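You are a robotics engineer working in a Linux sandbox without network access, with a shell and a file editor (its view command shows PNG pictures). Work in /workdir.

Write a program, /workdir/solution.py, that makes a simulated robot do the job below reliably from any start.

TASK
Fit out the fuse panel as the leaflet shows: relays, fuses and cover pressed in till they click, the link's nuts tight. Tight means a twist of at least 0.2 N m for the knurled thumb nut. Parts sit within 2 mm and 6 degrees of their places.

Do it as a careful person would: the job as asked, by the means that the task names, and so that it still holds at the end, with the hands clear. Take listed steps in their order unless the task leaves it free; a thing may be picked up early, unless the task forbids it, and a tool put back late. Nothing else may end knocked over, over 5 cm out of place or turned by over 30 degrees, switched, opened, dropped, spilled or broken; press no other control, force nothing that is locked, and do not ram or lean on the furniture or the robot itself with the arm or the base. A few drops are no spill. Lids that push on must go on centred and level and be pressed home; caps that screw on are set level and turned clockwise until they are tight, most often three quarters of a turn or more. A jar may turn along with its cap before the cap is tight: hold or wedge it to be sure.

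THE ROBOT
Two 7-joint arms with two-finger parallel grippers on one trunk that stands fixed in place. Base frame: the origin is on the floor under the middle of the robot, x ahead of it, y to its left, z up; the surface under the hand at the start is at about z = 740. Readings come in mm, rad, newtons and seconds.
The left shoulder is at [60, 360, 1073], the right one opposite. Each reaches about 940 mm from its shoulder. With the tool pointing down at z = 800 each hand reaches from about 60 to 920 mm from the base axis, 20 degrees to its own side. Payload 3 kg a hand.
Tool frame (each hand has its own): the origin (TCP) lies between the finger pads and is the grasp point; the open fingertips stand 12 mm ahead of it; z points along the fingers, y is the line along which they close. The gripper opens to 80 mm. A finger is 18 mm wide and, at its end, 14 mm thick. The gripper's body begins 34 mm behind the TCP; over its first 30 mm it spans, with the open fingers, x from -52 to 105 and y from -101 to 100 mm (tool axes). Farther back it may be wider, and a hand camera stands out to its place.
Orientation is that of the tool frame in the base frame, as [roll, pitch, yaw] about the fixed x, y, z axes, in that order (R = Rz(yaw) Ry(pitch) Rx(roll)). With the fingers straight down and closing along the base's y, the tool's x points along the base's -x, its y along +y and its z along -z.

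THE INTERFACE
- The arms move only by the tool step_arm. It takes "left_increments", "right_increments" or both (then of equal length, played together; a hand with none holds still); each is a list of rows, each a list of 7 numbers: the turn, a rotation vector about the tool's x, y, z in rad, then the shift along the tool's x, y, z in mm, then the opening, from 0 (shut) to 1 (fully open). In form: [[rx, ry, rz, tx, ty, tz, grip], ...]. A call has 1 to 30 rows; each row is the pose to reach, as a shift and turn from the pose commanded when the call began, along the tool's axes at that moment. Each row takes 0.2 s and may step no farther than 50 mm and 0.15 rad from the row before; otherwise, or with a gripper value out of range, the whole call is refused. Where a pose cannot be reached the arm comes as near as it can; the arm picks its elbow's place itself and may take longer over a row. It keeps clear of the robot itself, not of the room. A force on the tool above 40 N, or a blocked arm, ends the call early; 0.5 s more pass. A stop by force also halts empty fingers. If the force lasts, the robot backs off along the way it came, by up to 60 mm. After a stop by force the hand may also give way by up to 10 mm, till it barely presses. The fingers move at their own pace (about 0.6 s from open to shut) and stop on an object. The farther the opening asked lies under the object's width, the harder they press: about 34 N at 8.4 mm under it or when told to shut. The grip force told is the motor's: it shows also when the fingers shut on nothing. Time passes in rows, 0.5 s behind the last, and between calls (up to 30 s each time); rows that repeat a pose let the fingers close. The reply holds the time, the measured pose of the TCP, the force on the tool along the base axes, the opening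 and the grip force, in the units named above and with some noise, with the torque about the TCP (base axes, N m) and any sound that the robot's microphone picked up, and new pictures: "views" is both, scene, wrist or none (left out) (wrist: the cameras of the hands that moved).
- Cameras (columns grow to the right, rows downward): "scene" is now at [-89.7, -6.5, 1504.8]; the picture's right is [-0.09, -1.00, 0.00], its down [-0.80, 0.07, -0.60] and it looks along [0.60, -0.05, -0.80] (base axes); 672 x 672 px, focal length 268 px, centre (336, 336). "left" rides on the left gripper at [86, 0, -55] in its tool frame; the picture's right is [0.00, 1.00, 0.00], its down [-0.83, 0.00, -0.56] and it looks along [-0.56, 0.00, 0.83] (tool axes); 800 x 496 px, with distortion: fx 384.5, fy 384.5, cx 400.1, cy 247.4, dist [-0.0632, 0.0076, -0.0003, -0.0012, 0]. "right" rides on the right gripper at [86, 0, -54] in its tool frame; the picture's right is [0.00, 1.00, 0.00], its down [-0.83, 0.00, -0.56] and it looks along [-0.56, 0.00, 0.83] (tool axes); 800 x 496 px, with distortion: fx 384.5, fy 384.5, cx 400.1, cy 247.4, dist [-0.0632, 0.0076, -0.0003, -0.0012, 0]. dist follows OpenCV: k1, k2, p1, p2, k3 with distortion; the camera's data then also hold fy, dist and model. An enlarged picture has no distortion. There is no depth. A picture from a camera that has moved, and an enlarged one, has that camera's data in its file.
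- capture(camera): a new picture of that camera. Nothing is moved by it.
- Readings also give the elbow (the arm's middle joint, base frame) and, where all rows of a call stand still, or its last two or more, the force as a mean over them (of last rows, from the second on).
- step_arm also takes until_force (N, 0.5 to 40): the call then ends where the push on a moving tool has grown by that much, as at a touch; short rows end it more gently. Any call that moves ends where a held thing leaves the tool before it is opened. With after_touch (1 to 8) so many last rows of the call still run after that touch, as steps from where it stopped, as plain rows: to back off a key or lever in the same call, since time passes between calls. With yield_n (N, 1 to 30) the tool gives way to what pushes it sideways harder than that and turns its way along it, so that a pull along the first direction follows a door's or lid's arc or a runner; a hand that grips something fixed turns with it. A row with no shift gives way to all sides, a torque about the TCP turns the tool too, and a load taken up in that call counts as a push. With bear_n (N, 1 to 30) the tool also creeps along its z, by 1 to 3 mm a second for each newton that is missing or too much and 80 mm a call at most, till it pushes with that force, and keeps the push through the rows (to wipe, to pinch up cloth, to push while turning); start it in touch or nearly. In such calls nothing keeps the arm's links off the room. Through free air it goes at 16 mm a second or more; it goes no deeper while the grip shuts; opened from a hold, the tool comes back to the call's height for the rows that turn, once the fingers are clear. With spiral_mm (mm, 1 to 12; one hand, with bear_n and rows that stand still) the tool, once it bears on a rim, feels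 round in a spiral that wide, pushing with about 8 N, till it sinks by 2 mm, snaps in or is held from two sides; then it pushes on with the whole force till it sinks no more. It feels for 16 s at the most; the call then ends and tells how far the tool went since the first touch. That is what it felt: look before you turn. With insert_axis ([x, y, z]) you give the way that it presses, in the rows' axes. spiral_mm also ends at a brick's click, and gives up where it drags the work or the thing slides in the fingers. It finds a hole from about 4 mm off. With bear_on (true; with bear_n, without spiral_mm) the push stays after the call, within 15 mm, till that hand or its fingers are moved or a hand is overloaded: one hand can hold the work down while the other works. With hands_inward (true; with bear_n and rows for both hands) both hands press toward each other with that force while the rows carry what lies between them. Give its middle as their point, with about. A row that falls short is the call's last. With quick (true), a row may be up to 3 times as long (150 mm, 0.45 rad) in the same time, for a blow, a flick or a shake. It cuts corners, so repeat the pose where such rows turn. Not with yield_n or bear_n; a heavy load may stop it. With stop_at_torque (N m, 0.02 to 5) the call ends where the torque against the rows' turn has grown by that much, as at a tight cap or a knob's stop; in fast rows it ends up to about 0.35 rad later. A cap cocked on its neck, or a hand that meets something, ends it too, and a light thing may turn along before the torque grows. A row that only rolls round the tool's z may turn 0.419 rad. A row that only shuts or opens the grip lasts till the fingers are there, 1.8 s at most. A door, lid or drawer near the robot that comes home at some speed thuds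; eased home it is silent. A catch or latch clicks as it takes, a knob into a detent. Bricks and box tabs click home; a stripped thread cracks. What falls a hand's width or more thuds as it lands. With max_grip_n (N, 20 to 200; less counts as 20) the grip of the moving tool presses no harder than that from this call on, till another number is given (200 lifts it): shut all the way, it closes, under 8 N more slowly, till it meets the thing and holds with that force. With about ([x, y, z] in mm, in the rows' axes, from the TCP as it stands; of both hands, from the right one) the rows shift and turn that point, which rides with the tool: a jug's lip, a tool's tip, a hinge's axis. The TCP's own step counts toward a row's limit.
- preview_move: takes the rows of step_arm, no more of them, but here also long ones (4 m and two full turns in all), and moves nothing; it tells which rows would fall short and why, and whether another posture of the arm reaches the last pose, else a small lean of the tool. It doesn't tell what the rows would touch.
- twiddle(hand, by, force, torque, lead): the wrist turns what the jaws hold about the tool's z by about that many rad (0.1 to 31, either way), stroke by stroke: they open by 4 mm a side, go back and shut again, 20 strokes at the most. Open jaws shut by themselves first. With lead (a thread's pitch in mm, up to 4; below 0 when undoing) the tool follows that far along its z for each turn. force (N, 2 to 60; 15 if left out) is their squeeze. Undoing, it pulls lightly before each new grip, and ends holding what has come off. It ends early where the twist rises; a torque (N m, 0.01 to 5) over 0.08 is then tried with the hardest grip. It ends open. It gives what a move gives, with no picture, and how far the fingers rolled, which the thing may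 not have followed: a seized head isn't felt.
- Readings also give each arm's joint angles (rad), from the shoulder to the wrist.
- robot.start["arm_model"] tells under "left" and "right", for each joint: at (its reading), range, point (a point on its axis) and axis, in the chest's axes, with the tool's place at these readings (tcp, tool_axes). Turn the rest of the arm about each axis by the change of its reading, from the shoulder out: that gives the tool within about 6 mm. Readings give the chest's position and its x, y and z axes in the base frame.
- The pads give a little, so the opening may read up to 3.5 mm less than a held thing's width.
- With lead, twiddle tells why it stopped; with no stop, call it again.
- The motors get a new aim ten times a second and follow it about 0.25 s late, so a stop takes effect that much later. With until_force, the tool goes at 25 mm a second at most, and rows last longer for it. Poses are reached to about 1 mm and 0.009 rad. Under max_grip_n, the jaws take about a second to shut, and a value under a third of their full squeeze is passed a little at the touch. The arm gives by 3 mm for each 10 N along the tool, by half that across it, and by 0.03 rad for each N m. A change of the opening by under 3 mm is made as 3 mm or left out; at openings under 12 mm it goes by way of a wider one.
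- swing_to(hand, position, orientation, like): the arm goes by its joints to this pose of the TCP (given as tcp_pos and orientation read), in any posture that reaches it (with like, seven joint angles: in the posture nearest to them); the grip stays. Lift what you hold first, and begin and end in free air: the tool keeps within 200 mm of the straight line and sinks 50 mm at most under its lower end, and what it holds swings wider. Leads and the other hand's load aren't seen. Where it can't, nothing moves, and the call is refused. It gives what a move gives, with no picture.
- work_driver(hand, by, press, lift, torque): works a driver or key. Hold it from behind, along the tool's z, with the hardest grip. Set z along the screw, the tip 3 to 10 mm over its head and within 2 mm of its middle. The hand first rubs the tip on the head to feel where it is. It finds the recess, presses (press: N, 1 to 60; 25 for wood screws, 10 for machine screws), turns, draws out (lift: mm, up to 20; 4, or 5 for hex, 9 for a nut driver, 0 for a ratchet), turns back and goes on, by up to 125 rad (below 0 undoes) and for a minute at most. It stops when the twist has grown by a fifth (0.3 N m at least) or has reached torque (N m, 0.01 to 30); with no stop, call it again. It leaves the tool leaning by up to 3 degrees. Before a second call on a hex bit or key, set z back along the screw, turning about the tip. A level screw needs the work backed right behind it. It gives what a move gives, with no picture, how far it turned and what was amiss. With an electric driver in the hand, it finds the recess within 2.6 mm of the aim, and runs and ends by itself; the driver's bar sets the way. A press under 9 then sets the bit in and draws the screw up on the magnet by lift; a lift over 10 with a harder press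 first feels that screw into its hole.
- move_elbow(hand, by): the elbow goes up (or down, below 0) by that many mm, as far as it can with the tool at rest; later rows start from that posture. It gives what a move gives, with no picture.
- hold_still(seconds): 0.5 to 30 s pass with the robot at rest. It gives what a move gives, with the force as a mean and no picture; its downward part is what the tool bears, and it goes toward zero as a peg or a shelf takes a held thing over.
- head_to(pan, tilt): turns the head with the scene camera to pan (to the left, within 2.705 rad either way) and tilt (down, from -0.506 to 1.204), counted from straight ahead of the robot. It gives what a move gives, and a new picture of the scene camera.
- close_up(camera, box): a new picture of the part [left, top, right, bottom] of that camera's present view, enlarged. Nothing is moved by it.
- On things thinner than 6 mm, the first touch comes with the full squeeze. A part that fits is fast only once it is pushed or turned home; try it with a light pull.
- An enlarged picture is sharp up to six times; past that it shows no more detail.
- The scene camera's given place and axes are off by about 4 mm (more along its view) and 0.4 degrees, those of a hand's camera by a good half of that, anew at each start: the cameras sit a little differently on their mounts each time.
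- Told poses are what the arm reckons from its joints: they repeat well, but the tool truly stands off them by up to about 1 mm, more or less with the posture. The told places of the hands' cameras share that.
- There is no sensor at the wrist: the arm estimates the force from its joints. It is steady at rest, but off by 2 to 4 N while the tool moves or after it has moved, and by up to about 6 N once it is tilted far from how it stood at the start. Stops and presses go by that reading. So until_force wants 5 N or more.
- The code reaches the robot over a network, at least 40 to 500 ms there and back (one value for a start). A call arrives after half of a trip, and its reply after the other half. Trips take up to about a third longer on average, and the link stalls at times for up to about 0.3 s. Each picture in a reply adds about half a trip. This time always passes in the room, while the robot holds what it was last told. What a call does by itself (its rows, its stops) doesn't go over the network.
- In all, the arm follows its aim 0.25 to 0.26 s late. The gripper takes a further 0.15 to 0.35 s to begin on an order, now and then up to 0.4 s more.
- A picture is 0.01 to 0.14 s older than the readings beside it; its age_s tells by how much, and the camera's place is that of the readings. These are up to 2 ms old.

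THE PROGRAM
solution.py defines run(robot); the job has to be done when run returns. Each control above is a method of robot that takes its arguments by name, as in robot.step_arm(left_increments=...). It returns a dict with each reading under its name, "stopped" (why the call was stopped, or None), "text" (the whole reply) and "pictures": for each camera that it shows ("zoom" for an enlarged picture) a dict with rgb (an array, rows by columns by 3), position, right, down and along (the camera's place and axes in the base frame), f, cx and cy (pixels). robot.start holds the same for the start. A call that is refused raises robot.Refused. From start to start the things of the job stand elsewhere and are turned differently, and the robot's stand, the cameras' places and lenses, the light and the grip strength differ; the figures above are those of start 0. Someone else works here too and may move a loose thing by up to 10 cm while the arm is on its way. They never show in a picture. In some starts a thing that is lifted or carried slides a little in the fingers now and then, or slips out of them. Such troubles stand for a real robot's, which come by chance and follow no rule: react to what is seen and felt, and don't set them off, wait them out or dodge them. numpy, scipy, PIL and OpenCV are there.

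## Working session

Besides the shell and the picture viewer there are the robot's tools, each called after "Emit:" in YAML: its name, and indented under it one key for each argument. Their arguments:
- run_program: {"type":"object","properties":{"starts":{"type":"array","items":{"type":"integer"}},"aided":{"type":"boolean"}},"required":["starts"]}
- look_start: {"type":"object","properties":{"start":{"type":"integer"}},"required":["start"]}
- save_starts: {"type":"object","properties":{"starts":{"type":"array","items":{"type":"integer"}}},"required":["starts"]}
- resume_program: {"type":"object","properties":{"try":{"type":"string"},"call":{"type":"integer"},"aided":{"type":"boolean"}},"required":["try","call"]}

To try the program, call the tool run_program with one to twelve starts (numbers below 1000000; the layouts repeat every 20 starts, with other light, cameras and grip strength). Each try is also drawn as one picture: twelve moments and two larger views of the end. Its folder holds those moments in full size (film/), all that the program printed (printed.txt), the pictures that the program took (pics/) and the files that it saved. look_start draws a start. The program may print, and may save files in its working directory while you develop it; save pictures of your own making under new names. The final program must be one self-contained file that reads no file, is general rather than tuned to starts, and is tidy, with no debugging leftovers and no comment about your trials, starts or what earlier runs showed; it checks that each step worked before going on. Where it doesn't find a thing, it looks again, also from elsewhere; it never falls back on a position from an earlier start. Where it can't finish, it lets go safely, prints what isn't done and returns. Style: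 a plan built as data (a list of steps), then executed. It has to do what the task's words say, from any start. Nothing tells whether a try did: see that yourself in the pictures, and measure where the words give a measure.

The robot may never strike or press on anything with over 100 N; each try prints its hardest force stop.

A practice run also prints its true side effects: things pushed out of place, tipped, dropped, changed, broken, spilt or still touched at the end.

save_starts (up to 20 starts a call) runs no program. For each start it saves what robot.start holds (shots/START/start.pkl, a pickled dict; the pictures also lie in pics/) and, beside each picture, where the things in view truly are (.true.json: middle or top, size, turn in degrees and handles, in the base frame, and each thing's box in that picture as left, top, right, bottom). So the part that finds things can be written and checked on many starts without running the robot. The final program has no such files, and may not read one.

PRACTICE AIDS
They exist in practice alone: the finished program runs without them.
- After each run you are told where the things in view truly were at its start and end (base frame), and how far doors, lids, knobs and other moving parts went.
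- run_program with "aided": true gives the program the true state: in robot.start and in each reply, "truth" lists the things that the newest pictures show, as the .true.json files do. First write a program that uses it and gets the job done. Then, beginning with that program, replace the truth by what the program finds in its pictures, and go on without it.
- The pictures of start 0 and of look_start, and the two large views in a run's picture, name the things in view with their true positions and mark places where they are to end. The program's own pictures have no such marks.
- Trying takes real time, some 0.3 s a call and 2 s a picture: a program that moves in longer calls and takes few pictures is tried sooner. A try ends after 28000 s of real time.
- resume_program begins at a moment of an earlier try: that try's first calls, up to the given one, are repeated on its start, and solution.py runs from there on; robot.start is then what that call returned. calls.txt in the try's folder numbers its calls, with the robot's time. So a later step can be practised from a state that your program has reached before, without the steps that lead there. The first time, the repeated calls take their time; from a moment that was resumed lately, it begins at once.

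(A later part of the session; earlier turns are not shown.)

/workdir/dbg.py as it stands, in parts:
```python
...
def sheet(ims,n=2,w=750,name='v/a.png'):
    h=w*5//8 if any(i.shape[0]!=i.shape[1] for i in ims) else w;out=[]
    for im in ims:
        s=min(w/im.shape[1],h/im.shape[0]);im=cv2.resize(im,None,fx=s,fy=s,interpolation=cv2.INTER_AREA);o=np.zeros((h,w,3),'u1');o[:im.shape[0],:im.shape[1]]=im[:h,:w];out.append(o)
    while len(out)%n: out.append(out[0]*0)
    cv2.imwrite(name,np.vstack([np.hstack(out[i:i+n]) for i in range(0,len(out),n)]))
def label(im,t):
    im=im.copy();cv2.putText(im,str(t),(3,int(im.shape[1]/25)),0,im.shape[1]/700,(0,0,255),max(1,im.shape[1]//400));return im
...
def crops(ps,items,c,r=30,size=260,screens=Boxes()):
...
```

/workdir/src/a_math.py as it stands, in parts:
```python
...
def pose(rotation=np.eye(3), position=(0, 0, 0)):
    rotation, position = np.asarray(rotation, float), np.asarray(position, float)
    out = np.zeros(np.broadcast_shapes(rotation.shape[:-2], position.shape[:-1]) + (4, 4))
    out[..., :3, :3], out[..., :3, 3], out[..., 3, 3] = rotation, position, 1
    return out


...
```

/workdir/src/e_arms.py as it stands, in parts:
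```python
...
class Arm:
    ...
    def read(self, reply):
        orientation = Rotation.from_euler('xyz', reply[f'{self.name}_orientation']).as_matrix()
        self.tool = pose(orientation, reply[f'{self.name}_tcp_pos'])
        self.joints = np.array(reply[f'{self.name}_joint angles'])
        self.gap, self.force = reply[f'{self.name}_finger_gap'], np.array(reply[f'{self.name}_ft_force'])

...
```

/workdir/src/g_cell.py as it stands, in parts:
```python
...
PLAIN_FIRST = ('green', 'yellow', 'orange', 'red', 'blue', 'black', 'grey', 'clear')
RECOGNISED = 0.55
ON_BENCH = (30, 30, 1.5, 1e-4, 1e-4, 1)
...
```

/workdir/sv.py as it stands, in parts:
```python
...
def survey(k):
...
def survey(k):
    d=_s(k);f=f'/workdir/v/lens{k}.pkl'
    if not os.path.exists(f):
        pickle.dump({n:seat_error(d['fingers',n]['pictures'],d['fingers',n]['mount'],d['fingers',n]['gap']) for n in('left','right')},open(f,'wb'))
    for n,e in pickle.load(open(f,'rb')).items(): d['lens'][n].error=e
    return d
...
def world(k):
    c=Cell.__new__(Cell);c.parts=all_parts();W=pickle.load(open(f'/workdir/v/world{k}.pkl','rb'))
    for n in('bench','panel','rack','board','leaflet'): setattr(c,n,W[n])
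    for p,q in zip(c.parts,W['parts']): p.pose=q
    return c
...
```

```bash
cd /workdir && cat sv.py t8.py t9.py dev_survey.py dbg.py sheet.py
```

```text
# dev: load sources and survey data
import glob,cv2;cv2.setNumThreads(1)
exec(''.join(open(f).read() for f in sorted(glob.glob('/workdir/src/*.py'))))
exec(open('/workdir/dbg.py').read())
def survey(k):
    f=[x for x in sorted(glob.glob(f'/workdir/runs/01[56]_start{k}/survey.pkl'))][-1]
    d=pickle.load(open(f,'rb'))
    L={n:Lens() for n in('left','right','scene')}
    for n in('left','right'):
        d['fingers',n]['pictures']=[unplain(p,L[n]) for p in d['fingers',n]['pictures']]
    for key,n in(('scene0','scene'),('scene','scene'),('left','left'),('right','right'),('mid','right')):
        d[key]=[unplain(p,L[n]) for p in d[key]]
    d['lens']=L
    return d
import os
_s=survey
def survey(k):
    d=_s(k);f=f'/workdir/v/lens{k}.pkl'
    if not os.path.exists(f):
        pickle.dump({n:seat_error(d['fingers',n]['pictures'],d['fingers',n]['mount'],d['fingers',n]['gap']) for n in('left','right')},open(f,'wb'))
    for n,e in pickle.load(open(f,'rb')).items(): d['lens'][n].error=e
    return d
def true_of(d,name): return [t for t in d['truth'] if name in t['name']]
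_s2=survey
def survey(k):
    d=_s2(k)
    d['lens']['left'].learn_cast(d['left']);d['lens']['right'].learn_cast(d['right']);d['lens']['scene'].learn_cast(d['scene'])
    return d
def all_parts():
    return [Part(RELAY_KIND,x) for x in('black','blue','grey')]+[Part(FUSE_KIND,x) for x in('green','yellow','red','yellow','orange','green')]+[Part(LINK_KIND,'red'),Part(NUT_KIND,'black'),Part(NUT_KIND,'black'),Part(COVER_KIND,'clear')]
def world(k):
    c=Cell.__new__(Cell);c.parts=all_parts();W=pickle.load(open(f'/workdir/v/world{k}.pkl','rb'))
    for n in('bench','panel','rack','board','leaflet'): setattr(c,n,W[n])
    for p,q in zip(c.parts,W['parts']): p.pose=q
    return c
class FakeRobot:
    class Refused(Exception): pass
    def __init__(s,k): s.start=pickle.load(open(f'/workdir/shots/{k}/start.pkl','rb'))
def full_world(k):
    w=world(k);c=Cell(FakeRobot(k),w.parts)
    for n in('bench','panel','rack','board','leaflet'): setattr(c,n,getattr(w,n))
    for a in c.arms:
        a.joints=a.postures([a.parking])[0][0];a.tool=a.parking
    return c
SEATS=[shift(x,y,33.5) for x,y in RELAY_PLACES]+[shift(x,y,32.2) for x,y in FUSE_PLACES]+[shift(0,-88,29)]+[shift(x,y,41) for x,y in STUD_PLACES]+[shift(-28,36,33.5)]
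exec(open('sv.py').read())
LOG=[]
def DEBUG(*a): LOG.append(a)
OFF={'fuse':6.35,'relay':5.5,'thumb nut':6,'battery link':1.5,'cover':0}
def fake(k):
    d=survey(k)
    c=Cell.__new__(Cell)
    c.parts=[Part(RELAY_KIND,x) for x in('black','blue','grey')]+[Part(FUSE_KIND,x) for x in('green','yellow','red','yellow','orange','green')]+[Part(LINK_KIND,'red'),Part(NUT_KIND,'black'),Part(NUT_KIND,'black'),Part(COVER_KIND,'clear')]
    c.bench=c.panel=c.rack=c.board=c.leaflet=None
    return d,c
for k in map(int,sys.argv[1:]):
    d,c=fake(k);t=time.time();LOG.clear()
    c.spot_panel(d['scene0']);c.find_panel(d['mid'])
    p=d['scene0'][0];p.lens.error=inverse(p.told)@shift(*(c.panel-c.bench)[:2,3])@p.told
    c.bench=c.panel
    c.rack=c.find_board(RACK,1,d['left']);c.board=c.find_board(BOARD,-1,d['right'])
    c.find_leaflet(d['scene0']+d['left']+d['right']+d['mid'])
    T=true_of(d,'leaflet')[0];print(k,'leaflet',apply(c.leaflet,(96.5,0,0))[:2]-T['centre'][:2],f"{np.degrees(heading(c.leaflet))-90-T['yaw']:.1f}",f'{time.time()-t:.0f}s',end=' ')
    c.pick_out(c.parts[:9],d['left']+d['mid'],((-235,230),(60,440)))
    c.pick_out(c.parts[9:],d['right']+d['mid'],((-235,230),(-440,-60)))
    bad=False
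    for part in c.parts:
        if part.pose is None: print('MISSING',part,end=' ');bad=True;continue
        T=[x for x in true_of(d,part.kind.name) if part.kind not in(FUSE_KIND,RELAY_KIND) or part.colour in x['name']]
        T=[x for x in T if 'board' not in x['name'] and 'panel' not in x['name']]
        if not T: print('?',end=' ');continue
        cen=apply(part.pose,(0,0,-OFF[part.kind.name]));x=min(T,key=lambda x:np.linalg.norm(cen-x['centre']));e=np.linalg.norm(cen-x['centre']+Z*1.3)
        print(f'{e:.1f}'+('!'+str(part) if e>2.5 else ''),end=' ');bad|=e>2.5
    print(f'{time.time()-t:.0f}s',len(LOG),'minsup',min([l[4] for l in LOG if len(l)>4 and l[4]>0.55]),'cover',[l[1:] for l in LOG if l[0]=='cover'])
    if bad:
        for l in LOG:
            if len(l)>4 and l[4]<0.68: print('   ',*l)
    pickle.dump(dict(bench=c.bench,panel=c.panel,rack=c.rack,board=c.board,leaflet=c.leaflet,parts=[p.pose for p in c.parts]),open(f'v/world{k}.pkl','wb'))
    sys.stdout.flush()
exec(open('sv.py').read())
for k in map(int,sys.argv[1:]):
    c=full_world(k);t=time.time();out=[]
    for part,seat in zip(c.parts,SEATS):
        if part.pose is None: out.append('lost');continue
        e=Errand(c,part.kind,seat);g=best_grasp(e,[part])
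        if g is None: out.append(f'NONE({part})')
        else:
            s=GraspSearch(e,g.arm,part,g.handle);gr,_=s.poses(g.genes[None]);on=e.onward(g.arm,g.handle,gr)[0];di=e.fitting(g.arm,g.handle,gr).min()
            o,w=s.room(g.tool[None],np.array([g.opening]))
            out.append(f"{part.colour[:3]}{part.kind.name[0].upper()}:{g.arm.name[0]}{part.kind.handles.index(g.handle)} {'D' if di==on else 'H' if on<DETOUR_COST else 'x' if on<LONG_DETOUR_COST else 'XX'}{on:.1f}+{g.cost-on:.1f}"+(f"[gap{o[0]:.1f}/{w[0]:.1f} a{g.handle.contact(inverse(part.pose)@g.tool):.0f} t{tilt_of(g.tool):.1f} l{length(g.genes[5:7]):.2f}]" if g.cost-on>2 else ''))
        part.seat=seat;c.set_panel(c.panel)
    print(k,*out,f'{time.time()-t:.0f}s');sys.stdout.flush()
import pickle,time
class Cell:
    def __init__(self, robot):
        self.robot=robot; self.truth={}
        self.arms=[Arm(self,'left'),Arm(self,'right')]
        self.arms[0].other,self.arms[1].other=self.arms[::-1]
        self.scene=Camera(self,'scene');self.panel=None
        a=self.arms[1];self.wall=min(-530,a.boxes().at(a.tool).corners()[:,1].min()-10,(a.chain.balls(a.joints)[0][:,1]-a.chain.ball_radius).min()-10)
    def call(self,control,**arguments):
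        reply=getattr(self.robot,control)(**arguments)
        for arm in self.arms: arm.read(reply)
        return reply
    def robot_boxes(self,camera):
        out=Boxes()
        for arm in self.arms:
            out+=(fingers(arm.gap) if camera is arm.camera else arm.boxes()).at(arm.tool)
        return out
    def furniture(self):
        if self.panel is None: return STAND+Boxes.spanning([(-900, 1500), (-900, self.wall), (0, 2000)], [(250, 1500), (-900, 900), (0, 850)])
        return STAND+(BENCH+ROOM+Boxes.spanning([(140,350),(-320,180),(0,270)])).at(self.panel)
    def obstacles(self):
        if self.panel is None: return STAND+Boxes.spanning([(-900, 1500), (-900, self.wall), (0, 2000)], [(250, 1500), (-900, 900), (0, 850)])
        return self.furniture()+Boxes.spanning([(-200,200),(-440,440),(0,15)]).at(self.panel)
    def look_round(self,arm,centres,radius,distance,count):
        arm.other.park()
        tools,joints,cost,directions=arm.viewpoints(np.mean(centres,axis=0),distance)
        alike=np.zeros(len(cost));pictures=[]
        for _ in range(count):
            k=np.argmin(cost+4*alike+0.15*np.linalg.norm(joints-arm.joints,axis=1))
            arm.travel(tools[k],joints[k])
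            if 0: print(arm.name,tools[k][:3,3].round(),directions[k].round(2),cost[k].round(2),'dq',np.abs(arm.joints-joints[k]).max().round(2))
            pictures+=[arm.camera.picture_of(c,radius) for c in centres]
            alike=np.maximum(alike,ramp(directions@directions[k],0.7,1))
        return pictures
def find_panel(pictures):
    found=places(pictures,'black',PANEL.solid[1:7],shift(z=740),((300,1000),(-500,300)),(17,),yaws=np.arange(-12,13)*0.04,count=3,rim=22)
    print([(round(float(s),2),p[:2,3],round(heading(p),2)) for s,p in found])
    return raised(found[0][1],-17)
def run(robot):
    cell=Cell(robot);out={}
    rc=robot.close_up
    def spy(**kw):
        r=rc(**kw)
        for t in r.get('truth',[]): cell.truth[(t['name'],tuple(t['centre']))]=t
        return r
    class R:
        def __getattr__(s,k): return spy if k=='close_up' else getattr(robot,k)
    cell.robot=R()
    for arm in cell.arms:
        arm.park()
    for arm in cell.arms:
        ps=[arm.camera.picture_of(apply(arm.tool,(0,side*(arm.gap/2+6),0)),18,12) for side in (1,-1)]
        out['fingers',arm.name]=dict(pictures=ps,gap=arm.gap,mount=arm.camera.mount)
    out['scene0']=[cell.scene.picture_of(np.array([650,-100,750.]),400)]
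    cell.panel=find_panel(out['scene0'])
    for t in robot.capture(camera='scene')['truth']: cell.truth[(t['name'],tuple(t['centre']))]=t
    out['panel']=cell.panel
    out['scene']=[cell.scene.picture_of(apply(cell.panel,(0,y,10)),210) for y in (260,0,-260)]
    out['left']=cell.look_round(cell.arms[0],apply(cell.panel,[(-80,245,12),(90,235,12)]),125,270,3)
    out['right']=cell.look_round(cell.arms[1],apply(cell.panel,[(-80,-280,12),(70,-280,12)]),125,270,3)
    out['mid']=cell.look_round(cell.arms[1],apply(cell.panel,[(40,0,12)]),150,260,2)
    for arm in cell.arms:
        for t in robot.capture(camera=arm.name)['truth']: cell.truth[(t['name'],tuple(t['centre']))]=t
    out['truth']=list(cell.truth.values())
    def plain(x):
        if isinstance(x,Picture): return dict(rgb=x.rgb,told=x.told,f=x.f,centre=x.centre,boxes=(x.robot_boxes.poses,x.robot_boxes.halves))
        if isinstance(x,list): return [plain(y) for y in x]
        if isinstance(x,dict): return {k:plain(v) for k,v in x.items()}
        return x
    pickle.dump(plain(out),open('survey.pkl','wb'))
import pickle,json,glob,time,sys
np.set_printoptions(precision=2,suppress=True,linewidth=170)
def overlay(picture,items,gamma=0.75,screens=Boxes()):
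    im=(255*(picture.rgb[...,::-1]/255.)**gamma).astype('u1').copy()
    for k,(shape,p) in enumerate(items):
        line=outline(shape,np.array(p)[None],picture,screens)
        for u in line.pixels: cv2.circle(im,tuple((u*16).round().astype(int)),14,[(0,0,255),(255,0,255),(0,255,0),(255,255,0)][k%4],-1,cv2.LINE_AA,4)
    return im
def sheet(ims,n=2,w=750,name='v/a.png'):
    h=w*5//8 if any(i.shape[0]!=i.shape[1] for i in ims) else w;out=[]
    for im in ims:
        s=min(w/im.shape[1],h/im.shape[0]);im=cv2.resize(im,None,fx=s,fy=s,interpolation=cv2.INTER_AREA);o=np.zeros((h,w,3),'u1');o[:im.shape[0],:im.shape[1]]=im[:h,:w];out.append(o)
    while len(out)%n: out.append(out[0]*0)
    cv2.imwrite(name,np.vstack([np.hstack(out[i:i+n]) for i in range(0,len(out),n)]))
def label(im,t):
    im=im.copy();cv2.putText(im,str(t),(3,int(im.shape[1]/25)),0,im.shape[1]/700,(0,0,255),max(1,im.shape[1]//400));return im
def unplain(d,lens):
    t=d['told'];return Picture(dict(rgb=d['rgb'],right=t[:3,0],down=t[:3,1],along=t[:3,2],position=t[:3,3],f=d['f'],cx=d['centre'][0],cy=d['centre'][1]),lens,Boxes(*d['boxes']))
def crops(ps,items,c,r=30,size=260,screens=Boxes()):
    out=[]
    for p in ps:
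        if not p.shows(c): continue
        u,dep=p.project(c);s=size/(2*r*p.f/dep);M=np.array([[s,0,size/2-s*u[0]],[0,s,size/2-s*u[1]]])
        im=cv2.warpAffine((255*(p.rgb[...,::-1]/255.)**0.6).astype('u1'),M,(size,size),flags=cv2.INTER_CUBIC)
        for k,(shape,q) in enumerate(items):
            for v in outline(shape,np.array(q)[None],p,screens).pixels: cv2.circle(im,tuple(((M@np.r_[v,1])*16).round().astype(int)),14,[(0,0,255),(255,0,255),(0,255,0),(255,255,0)][k%4],-1,cv2.LINE_AA,4)
        out.append(im)
    return out
import sys,glob,cv2,numpy as np
d=sys.argv[1];f=sorted(glob.glob(glob.glob(f'runs/{d}*')[0]+'/pics/*.png'));f=[x for x in f if '000_' not in x]
if len(sys.argv)>2 and sys.argv[2]!='all':
    want=[]
    for t in sys.argv[2].split(','):
        a=t.split('-');want+=list(range(int(a[0]),int(a[-1])+1))
    f=[x for x in f if int(x.split('/')[-1].split('_')[0]) in want]
n=int(sys.argv[3]) if len(sys.argv)>3 else 3
w=1500//n;h=w*5//8;ims=[]
for x in f:
    im=cv2.imread(x);im=im if im.shape[0]==im.shape[1] else im[::-1,::-1];im=(255*(im/255.)**0.75).astype('u1')
    s=min(w/im.shape[1],h/im.shape[0]);im=cv2.resize(im,None,fx=s,fy=s,interpolation=cv2.INTER_AREA);o=np.zeros((h,w,3),'u1');o[:im.shape[0],:im.shape[1]]=im[:h,:w]
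    cv2.putText(o,x.split('/')[-1][:-4],(3,15),0,0.5,(0,0,255),1);ims.append(o)
while len(ims)%n: ims.append(ims[0]*0)
cv2.imwrite('v/a.png',np.vstack([np.hstack(ims[i:i+n]) for i in range(0,len(ims),n)]))
```

View /workdir/start0/pics/000_scene.png

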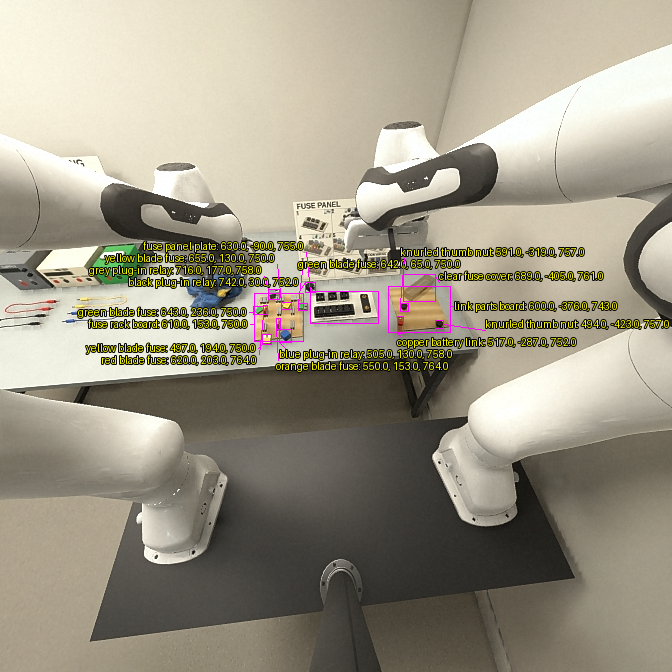

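```bash
cd /workdir && cat > ovw.py <<'EOF'
exec(open('sv.py').read())
ims=[]
for k in map(int,sys.argv[1:]):
    d=survey(k)
    for p in (d['scene'][0],d['scene'][2]):
        ims.append(label(p.rgb[...,::-1],k))
sheet(ims,4,400)
EOF
export OMP_NUM_THREADS=1 OPENBLAS_NUM_THREADS=1; python3 ovw.py 0 15 4 9 7 12; cat xlib.py | head -80
```

```text
import pickle
np.set_printoptions(precision=2,suppress=True,linewidth=170)
class A:
    def __init__(s,r,h):
        s.r=r;s.h=h;s.c=Chain((r.start.get('arm_model') or pickle.load(open('/workdir/shots/0/start.pkl','rb'))['arm_model'])[h],shift(0,0,1073));s.take(r.start);s.g=s.gap
    def take(s,o):
        s.o=o;h=s.h;s.T=pose(Rotation.from_euler('xyz',o[h+'_orientation']).as_matrix(),o[h+'_tcp_pos']);s.q=np.array(o[h+'_joint angles']);s.gap=o[h+'_finger_gap'];s.F=np.array(o[h+'_ft_force'])
        return o
    def say(s,tag):
        o=s.o;extra=[l for l in o['text'].split('\n') if not l.startswith(('left_','right_','chest','head pan','clock','left joints','right joints'))]
        print(tag,s.h,'t',o['clock'],s.T[:3,3],'F',s.F,'M',o[s.h+'_ft_torque'],'gap',s.gap,o[s.h+'_grasp_force'],extra)
    def go(s,T=None,g=None,step=30,hold=0,tag='go',**kw):
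        T=s.T if T is None else T
        if g is not None:s.g=g
        d,a=apart(s.T,T);n=max(1,int(np.ceil(max(d/step,a/0.13))));six=as_six(inverse(s.T)@T)
        rows=[[*map(float,six[3:]*k/n),*map(float,six[:3]*k/n),s.g/80] for k in list(range(1,n+1))+[n]*hold]
        s.take(s.r.step_arm(**{s.h+'_increments':rows},**kw));s.say(tag);
        if tag=='go':print('    miss',as_six(inverse(T)@s.T)*[1,1,1,1e3,1e3,1e3])
    def swing(s,T,sw=0.0):
        q,ok=s.c.postures(T,(sw,));print('plan',q[0,0],ok)
        s.take(s.r.swing_to(hand=s.h,position=T[:3,3].tolist(),orientation=Rotation.from_matrix(T[:3,:3]).as_euler('xyz').tolist(),like=q[0,0].tolist()));s.say('swing');print('    q',s.q,'miss',as_six(inverse(T)@s.T)*[1,1,1,1e3,1e3,1e3])
    def zoom(s,box=(250,300,550,490)): return s.r.close_up(camera=s.h,box=list(box))
def frame(z,y,p): z=unit(np.array(z,float));y=unit(np.array(y,float));return pose(np.c_[np.cross(y,z),y,z],p)
```

View /workdir/v/a.png

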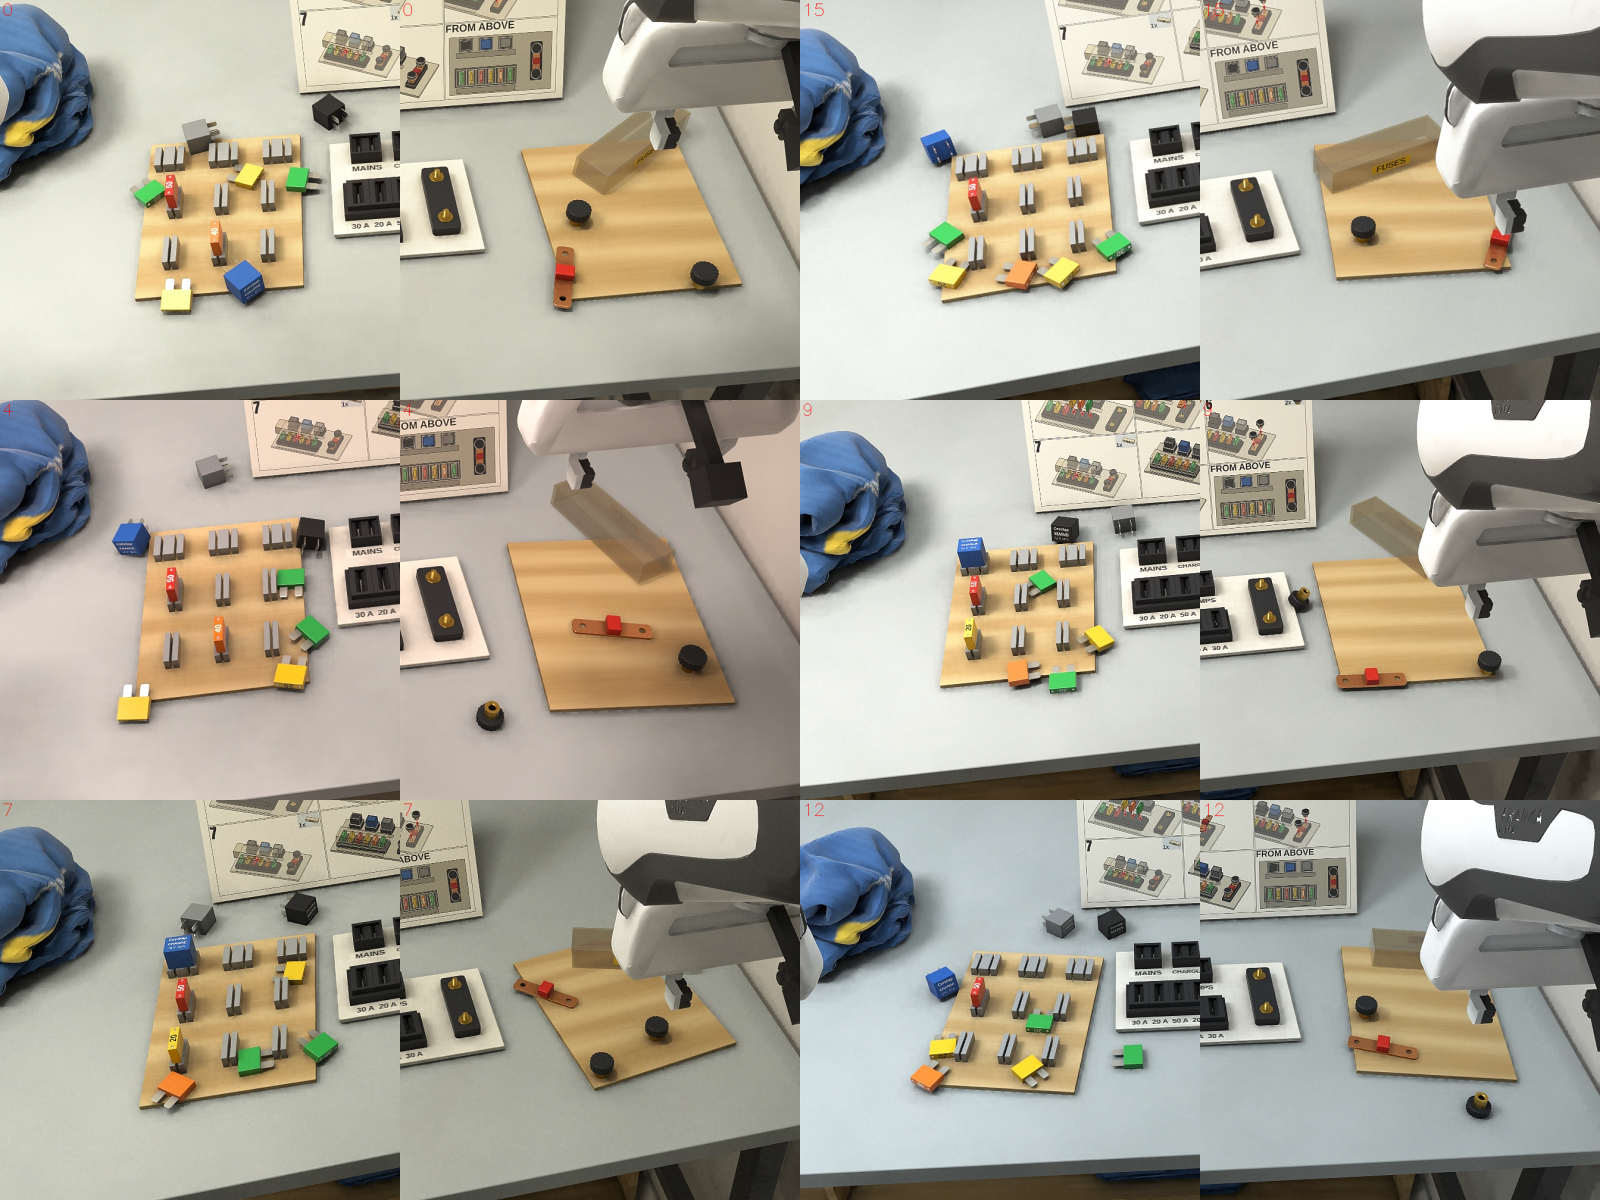

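```bash
cd /workdir && export OMP_NUM_THREADS=1 OPENBLAS_NUM_THREADS=1; sed -i 's/^RECOGNISED = 0.55/RECOGNISED = 0.5/' src/g_cell.py; (python3 t8.py 0 4 9 15 > v/t8a.txt 2>&1 &) ; python3 t8.py 1 2 3 5 > v/t8b.txt 2>&1; sleep 20; cat v/t8a.txt v/t8b.txt
```

```text
0 leaflet [4.11 3.25] 0.2 6s 0.9 1.1 1.0 1.0 0.7 0.5 1.3 0.6 1.0 0.7 0.7 0.8 1.1 51s 13 minsup 0.69 cover [(np.float64(0.76), [np.float32(0.2854681), 0.08])]
4 leaflet [ 3.89 -1.53] -0.1 6s 1.0 0.6 0.9 0.7 0.2 0.7 1.1 1.0 1.1 0.6 1.6 MISSING black thumb nut 0.9 52s 15 minsup 0.68 cover [(np.float64(0.79), [0.08, np.float32(0.0)])]
    black thumb nut 0.13 [ 406.1  -495.32  733.15] 0.42 0.17 False
9 leaflet [2.67 0.53] -0.2 6s 1.4 1.0 0.4 0.9 0.1 0.9 0.9 0.9 1.0 1.6 1.5 1.3 0.7 81s 14 minsup 0.56 cover [(np.float64(0.84), [0.08, np.float32(0.0)])]
1 leaflet [ 4.7 -0.7] -0.0 6s 1.2 0.7 0.4 0.9 0.6 1.1 1.3 0.9 0.7 1.2 2.5!black thumb nut 1.8 1.1 52s 13 minsup 0.67 cover [(np.float64(0.8), [np.float32(0.700617), 0.08])]
    grey relay 0.69 [794.77 110.91 750.43] 0.55 0.97 True
    black thumb nut 0.56 [ 662.93 -221.13  749.69] 0.67 0.54 True
2 leaflet [ 2.87 -4.3 ] 0.2 6s 1.2 1.1 1.2 0.9 0.8 1.4 2.5 1.9 1.3 1.8 1.3 1.8 1.8 46s 13 minsup 0.57 cover [(np.float64(0.75), [np.float32(0.0), np.float32(0.9938056)])]
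3 leaflet [ 0.14 -1.12] -0.0 6s 1.2 0.8 0.9 0.3 0.7 1.6 0.6 1.6 0.4 0.9 0.3 1.6 1.8 61s 13 minsup 0.61 cover [(np.float64(0.72), [np.float32(0.0), 0.08])]
5 leaflet [ 4.63 -0.92] 0.2 9s 2.0 1.0 1.7 1.0 1.3 1.0 1.1 0.7 0.6 1.4 1.7 1.5 1.6 86s 14 minsup 0.59 cover [(np.float64(0.65), [0.08, np.float32(0.0)])]
```

```bash
cd /workdir && export OMP_NUM_THREADS=1 OPENBLAS_NUM_THREADS=1; cat v/t8a.txt | tail -3; (python3 t9.py 0 1 2 3 4 5 6 7 8 9 > v/t9a.txt 2>&1 &) ; python3 t9.py 10 11 12 13 14 15 16 17 18 19 > v/t9b.txt 2>&1; sleep 15; cat v/t9a.txt v/t9b.txt
```

```text
9 leaflet [2.67 0.53] -0.2 6s 1.4 1.0 0.4 0.9 0.1 0.9 0.9 0.9 1.0 1.6 1.5 1.3 0.7 81s 14 minsup 0.56 cover [(np.float64(0.84), [0.08, np.float32(0.0)])]
15 leaflet [ 5.4  -0.81] -0.1 10s 0.6 0.9 0.8 0.7 1.3 1.1 1.3 0.9 1.1 1.4 1.2 2.4 2.7!clear cover 88s 13 minsup 0.62 cover [(np.float64(0.83), [np.float32(0.33250383), 0.08])]
    grey relay 0.62 [899.9  123.32 749.69] 0.62 0.93 True
0 blaR:l0 H1.5+0.0 bluR:r0 H1.5+0.0 greR:l0 H1.6+0.3 greF:r0 H2.3+0.9 yelF:r0 H2.2+1.1 redF:l0 D0.0+0.0 yelF:r2 H1.9+6.7[gap3.4/4.3 a43 t0.0 l0.28] oraF:r0 D0.0+0.0 greF:l0 XX7.0+0.0 redB:r0 D0.0+0.0 blaT:r0 D0.0+0.0 blaT:r0 D0.0+0.1 cleC:r0 D0.0+0.1 68s
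1 blaR:l0 H1.5+0.0 bluR:l0 H1.6+0.0 greR:l0 H1.5+0.0 greF:r0 H2.4+1.0 yelF:l2 H1.9+2.6[gap3.9/4.4 a61 t0.0 l0.01] redF:l0 D0.0+0.0 yelF:r2 H2.0+7.5[gap2.7/3.7 a39 t0.1 l0.27] oraF:r0 D0.0+0.0 greF:l2 H1.9+2.7[gap3.7/5.0 a59 t0.0 l0.04] redB:r0 D0.1+0.4 blaT:r0 D0.0+0.0 blaT:l1 H1.7+1.0 cleC:r0 D0.0+0.1 67s
2 blaR:l0 H1.5+0.0 bluR:l0 H2.8+0.2 greR:l0 H1.5+0.0 greF:l0 H2.4+1.1 yelF:r2 H1.9+2.5[gap3.9/4.9 a61 t0.0 l0.01] redF:l0 D0.0+0.0 yelF:l0 H2.2+0.3 oraF:l2 H1.9+2.4[gap5.0/5.0 a62 t0.0 l0.00] greF:l0 XX7.0+0.0 redB:r0 D0.0+0.0 blaT:r0 D0.0+0.1 blaT:r0 D0.0+0.1 cleC:r0 D0.0+0.0 60s
3 blaR:l0 H1.5+0.0 bluR:l0 H1.5+0.0 greR:l0 H1.6+2.9[gap4.3/5.0 a88 t0.9 l0.17] greF:l0 H2.6+0.9 yelF:l0 H2.3+1.0 redF:l0 D0.0+0.0 yelF:r0 H3.0+1.6 oraF:l0 D0.0+0.0 greF:l0 XX7.0+0.1 redB:r0 D0.0+0.0 blaT:r0 x5.1+0.9 blaT:r0 x4.9+0.4 cleC:r0 D0.0+0.1 56s
4 blaR:r0 H1.5+0.1 bluR:l2 XX7.0+1.6 greR:l0 x5.1+0.2 greF:r2 H1.9+2.6[gap3.7/4.9 a61 t0.0 l0.02] yelF:r0 H2.3+0.8 redF:r0 D0.0+0.0 yelF:l0 H2.6+0.8 oraF:r0 D0.0+0.0 greF:r0 H3.0+1.0 redB:r0 D0.0+0.0 blaT:r0 D0.0+0.1 lost cleC:r0 D0.0+0.0 51s
5 blaR:l0 H1.8+0.2 bluR:l0 H1.7+0.0 greR:l0 H1.5+0.2 NONE(green fuse) yelF:l2 H2.2+4.0[gap3.1/4.3 a48 t0.0 l0.12] redF:l0 D0.0+0.0 yelF:l0 H1.7+2.5[gap3.3/5.0 a35 t0.0 l0.02] oraF:r0 D0.0+0.0 greF:l2 H1.9+3.5[gap3.3/5.0 a54 t0.2 l0.01] redB:r0 D0.0+0.0 blaT:r0 D0.0+0.1 blaT:r0 D0.0+0.0 cleC:r0 D0.0+0.1 52s
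6 blaR:r1 D0.0+0.0 bluR:l0 H1.5+0.1 greR:l0 H1.5+0.0 greF:l0 XX7.0+0.0 yelF:r0 D0.0+0.0 redF:r0 D0.0+0.0 yelF:l0 H1.8+2.0 oraF:l0 H2.5+0.9 greF:r0 H3.4+1.9 redB:r0 D0.0+0.0 blaT:r0 x5.6+0.2 blaT:r0 x5.9+0.3 cleC:r0 D0.0+0.0 59s
7 blaR:l0 H1.8+3.6[gap4.9/4.9 a91 t0.4 l0.23] bluR:l0 D0.9+0.1 greR:l0 H1.5+0.1 greF:r0 H2.5+0.9 yelF:l2 H1.9+2.5[gap4.0/5.0 a61 t0.0 l0.01] redF:l0 D0.0+0.0 yelF:l0 D0.0+0.0 oraF:l0 H2.4+0.9 greF:l0 H2.4+2.5[gap3.0/5.0 a55 t0.1 l0.14] redB:r0 D0.0+0.0 blaT:r0 D0.0+0.1 blaT:r0 D0.0+0.0 cleC:r0 H1.7+0.1 49s
8 blaR:l0 H1.5+0.0 bluR:r0 H1.5+0.2 greR:l0 H1.5+0.0 greF:r2 H1.9+2.5[gap4.0/4.5 a62 t0.0 l0.00] yelF:r0 H2.2+1.2 redF:r0 D0.0+0.0 yelF:r0 H2.2+0.9 oraF:r2 H1.9+2.7[gap3.8/3.7 a62 t0.0 l0.02] greF:r0 H3.1+0.7 redB:r0 D0.1+0.4 blaT:r0 D0.0+0.1 blaT:r0 D0.0+0.1 cleC:r0 D0.0+0.1 55s
9 blaR:l0 D1.4+0.6 bluR:l0 D0.9+0.1 greR:l0 H1.5+0.8 greF:r2 H1.9+5.1[gap1.9/4.4 a42 t0.1 l0.00] yelF:r0 H2.4+2.6[gap3.4/4.6 a37 t0.4 l0.05] redF:l0 D0.0+0.0 yelF:l0 D0.0+0.0 oraF:r2 H1.9+2.5[gap3.8/5.0 a61 t0.0 l0.00] greF:l0 H1.7+2.6[gap3.4/3.2 a37 t0.0 l0.00] redB:r0 D0.0+0.0 blaT:r0 D0.0+0.1 blaT:r0 x5.7+0.3 cleC:r0 D0.0+0.1 48s
10 blaR:r2 H3.8+2.6[gap5.0/5.0 a55 t0.4 l0.00] bluR:l0 x5.1+1.1 greR:l2 XX7.0+1.9 greF:l0 H2.2+0.8 yelF:l0 H2.2+0.2 redF:r0 D0.2+0.2 yelF:l0 H2.4+2.0[gap3.1/3.4 a53 t0.2 l0.02] oraF:l2 H1.9+2.5[gap3.9/5.0 a61 t0.0 l0.01] greF:l0 H2.7+0.8 redB:r0 D0.0+0.0 blaT:r0 D0.0+0.0 blaT:r0 D0.0+0.0 cleC:r0 D0.0+0.0 58s
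11 blaR:l0 H1.5+0.1 bluR:l1 D0.0+0.0 greR:l0 H1.5+0.0 greF:r2 H1.9+4.4[gap2.9/1.8 a62 t0.0 l0.00] yelF:r0 H2.2+1.4 redF:l0 D0.0+0.0 yelF:l2 H1.9+2.5[gap3.9/4.5 a61 t0.0 l0.00] oraF:l2 H1.9+2.6[gap3.9/5.0 a61 t0.0 l0.03] greF:l2 H2.0+4.1[gap3.3/4.5 a49 t0.0 l0.14] redB:r0 D0.0+0.0 blaT:r0 D0.0+0.3 blaT:r0 D0.0+0.0 cleC:r0 D0.0+0.0 70s
12 blaR:l0 H2.0+2.1[gap5.0/5.0 a105 t0.6 l0.14] bluR:l0 H1.7+0.0 greR:l0 XX7.0+1.7 greF:l0 H2.5+1.0 yelF:r2 XX7.0+8.6[gap1.2/1.5 a28 t0.0 l0.00] redF:l0 D0.0+0.0 NONE(yellow fuse) oraF:l0 H2.8+0.7 greF:l2 H1.9+2.6[gap3.8/5.0 a60 t0.0 l0.01] redB:r0 D0.0+0.0 blaT:l1 H1.7+3.9[gap5.0/3.9 a72 t0.8 l0.01] blaT:r0 D0.0+0.0 cleC:r0 D0.0+0.1 57s
13 blaR:l0 H1.5+0.0 bluR:l0 x4.7+2.6[gap4.0/4.6 a85 t0.8 l0.17] greR:r1 D0.0+0.0 greF:l0 H2.3+1.0 yelF:l2 H1.9+2.5[gap3.9/5.0 a61 t0.0 l0.01] redF:r0 D0.0+0.0 yelF:l0 H2.6+0.8 oraF:r0 D0.0+0.0 greF:r2 H1.9+2.6[gap3.8/3.7 a62 t0.0 l0.01] redB:r0 D0.0+0.1 blaT:l0 D0.0+0.0 blaT:l0 D0.0+0.0 cleC:r0 D0.0+0.0 60s
14 blaR:l0 H1.6+0.1 bluR:l0 H1.5+0.0 greR:l0 H1.5+0.1 greF:l0 H2.3+0.8 yelF:l2 H1.9+2.7[gap3.5/5.0 a60 t0.0 l0.02] redF:l0 D0.0+0.0 yelF:r0 H2.5+0.9 oraF:r0 H2.8+1.5 greF:l0 H2.7+0.7 redB:r1 D1.4+1.3 blaT:r0 D0.0+0.2 blaT:r0 D0.0+0.0 cleC:r0 D0.0+0.0 61s
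15 blaR:l0 H3.6+12.4[gap2.7/2.4 a51 t0.8 l0.40] bluR:l0 H2.6+0.1 greR:l0 H2.7+5.9[gap4.0/5.0 a56 t0.7 l0.22] greF:l2 H2.0+4.0[gap3.4/3.8 a49 t0.0 l0.13] yelF:l0 XX7.0+0.6 redF:l0 D0.4+0.0 yelF:l0 XX7.0+0.0 oraF:l2 H1.9+6.1[gap1.9/1.3 a62 t0.0 l0.00] greF:l0 H2.4+1.0 redB:r0 D0.0+0.1 blaT:r0 D0.0+0.0 blaT:r0 x5.8+0.7 cleC:r0 D0.0+0.0 44s
16 blaR:l0 H1.5+0.2 bluR:l0 H1.5+0.1 greR:r1 D0.0+0.0 greF:l0 H2.2+1.3 yelF:l2 H1.9+2.5[gap3.8/5.0 a61 t0.0 l0.00] redF:r0 D0.0+0.0 yelF:l0 XX7.0+3.9[gap1.7/2.6 a63 t0.0 l0.03] oraF:r0 H2.6+1.0 greF:r2 H3.4+5.3[gap3.0/3.7 a47 t0.1 l0.20] redB:r0 D0.0+0.0 blaT:r0 H2.1+0.6 blaT:r0 D0.0+0.0 cleC:r0 D0.0+0.1 66s
17 blaR:l0 x5.3+1.0 bluR:r0 H1.5+0.1 greR:l0 H2.0+0.0 greF:r2 H1.9+2.5[gap4.0/5.0 a62 t0.0 l0.01] yelF:r2 H1.9+3.7[gap3.2/2.3 a61 t0.0 l0.00] redF:r0 D0.0+0.0 yelF:l2 H1.9+2.5[gap4.1/4.3 a61 t0.0 l0.00] oraF:r0 H2.2+1.0 greF:l0 H2.3+1.0 redB:r0 D0.0+0.0 blaT:r0 D0.0+0.0 blaT:r0 D0.0+0.1 cleC:r0 D0.0+0.0 59s
18 blaR:l0 H1.5+0.2 bluR:l0 H1.5+0.0 greR:l0 H1.5+0.0 greF:r2 H1.9+2.5[gap3.9/5.0 a61 t0.0 l0.00] yelF:l2 H1.9+2.5[gap3.9/5.0 a61 t0.0 l0.01] redF:l0 D0.0+0.0 yelF:l0 H2.3+2.5[gap3.4/5.0 a38 t0.1 l0.07] oraF:r0 D0.0+0.0 greF:r0 H2.5+1.0 redB:r0 D0.0+0.0 blaT:r0 D0.0+0.1 blaT:r0 D0.0+0.1 cleC:r0 D0.0+0.0 45s
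19 blaR:r0 H3.2+0.1 bluR:l0 x4.9+1.8 greR:r0 x4.7+1.7 greF:l0 H2.5+2.2[gap3.6/4.5 a41 t0.3 l0.02] yelF:r0 H2.5+0.9 redF:r0 D0.2+0.2 yelF:l2 H1.9+2.6[gap3.8/5.0 a62 t0.0 l0.02] oraF:r0 D0.0+0.0 greF:l0 H2.2+0.7 redB:r0 D0.0+0.0 blaT:r0 D0.0+0.0 blaT:r0 D0.0+0.0 cleC:r0 D0.0+6.2[gap3.8/3.5 a64 t0.3 l0.35] 43s
```

```bash
cd /workdir && export OMP_NUM_THREADS=1 OPENBLAS_NUM_THREADS=1; cat > t10.py <<'EOF'
exec(open('sv.py').read())
ims=[]
for a in sys.argv[1:]:
    k,i=map(int,a.split(':'))
    d=survey(k);c=world(k);p=c.parts[i]
    ims+=[label(x,a) for x in (crops(d['left']+d['right']+d['mid'],[],p.pose[:3,3],55,300)+[np.zeros((300,300,3),'u1')]*3)[:3]]
out=np.vstack([np.hstack(ims[i:i+6]) for i in range(0,len(ims),6)]);cv2.imwrite('v/a.png',out)
EOF
python3 t10.py 5:3 12:4 12:6 15:0 16:6 0:6 1:6 15:7
```

```text
(no output)
```

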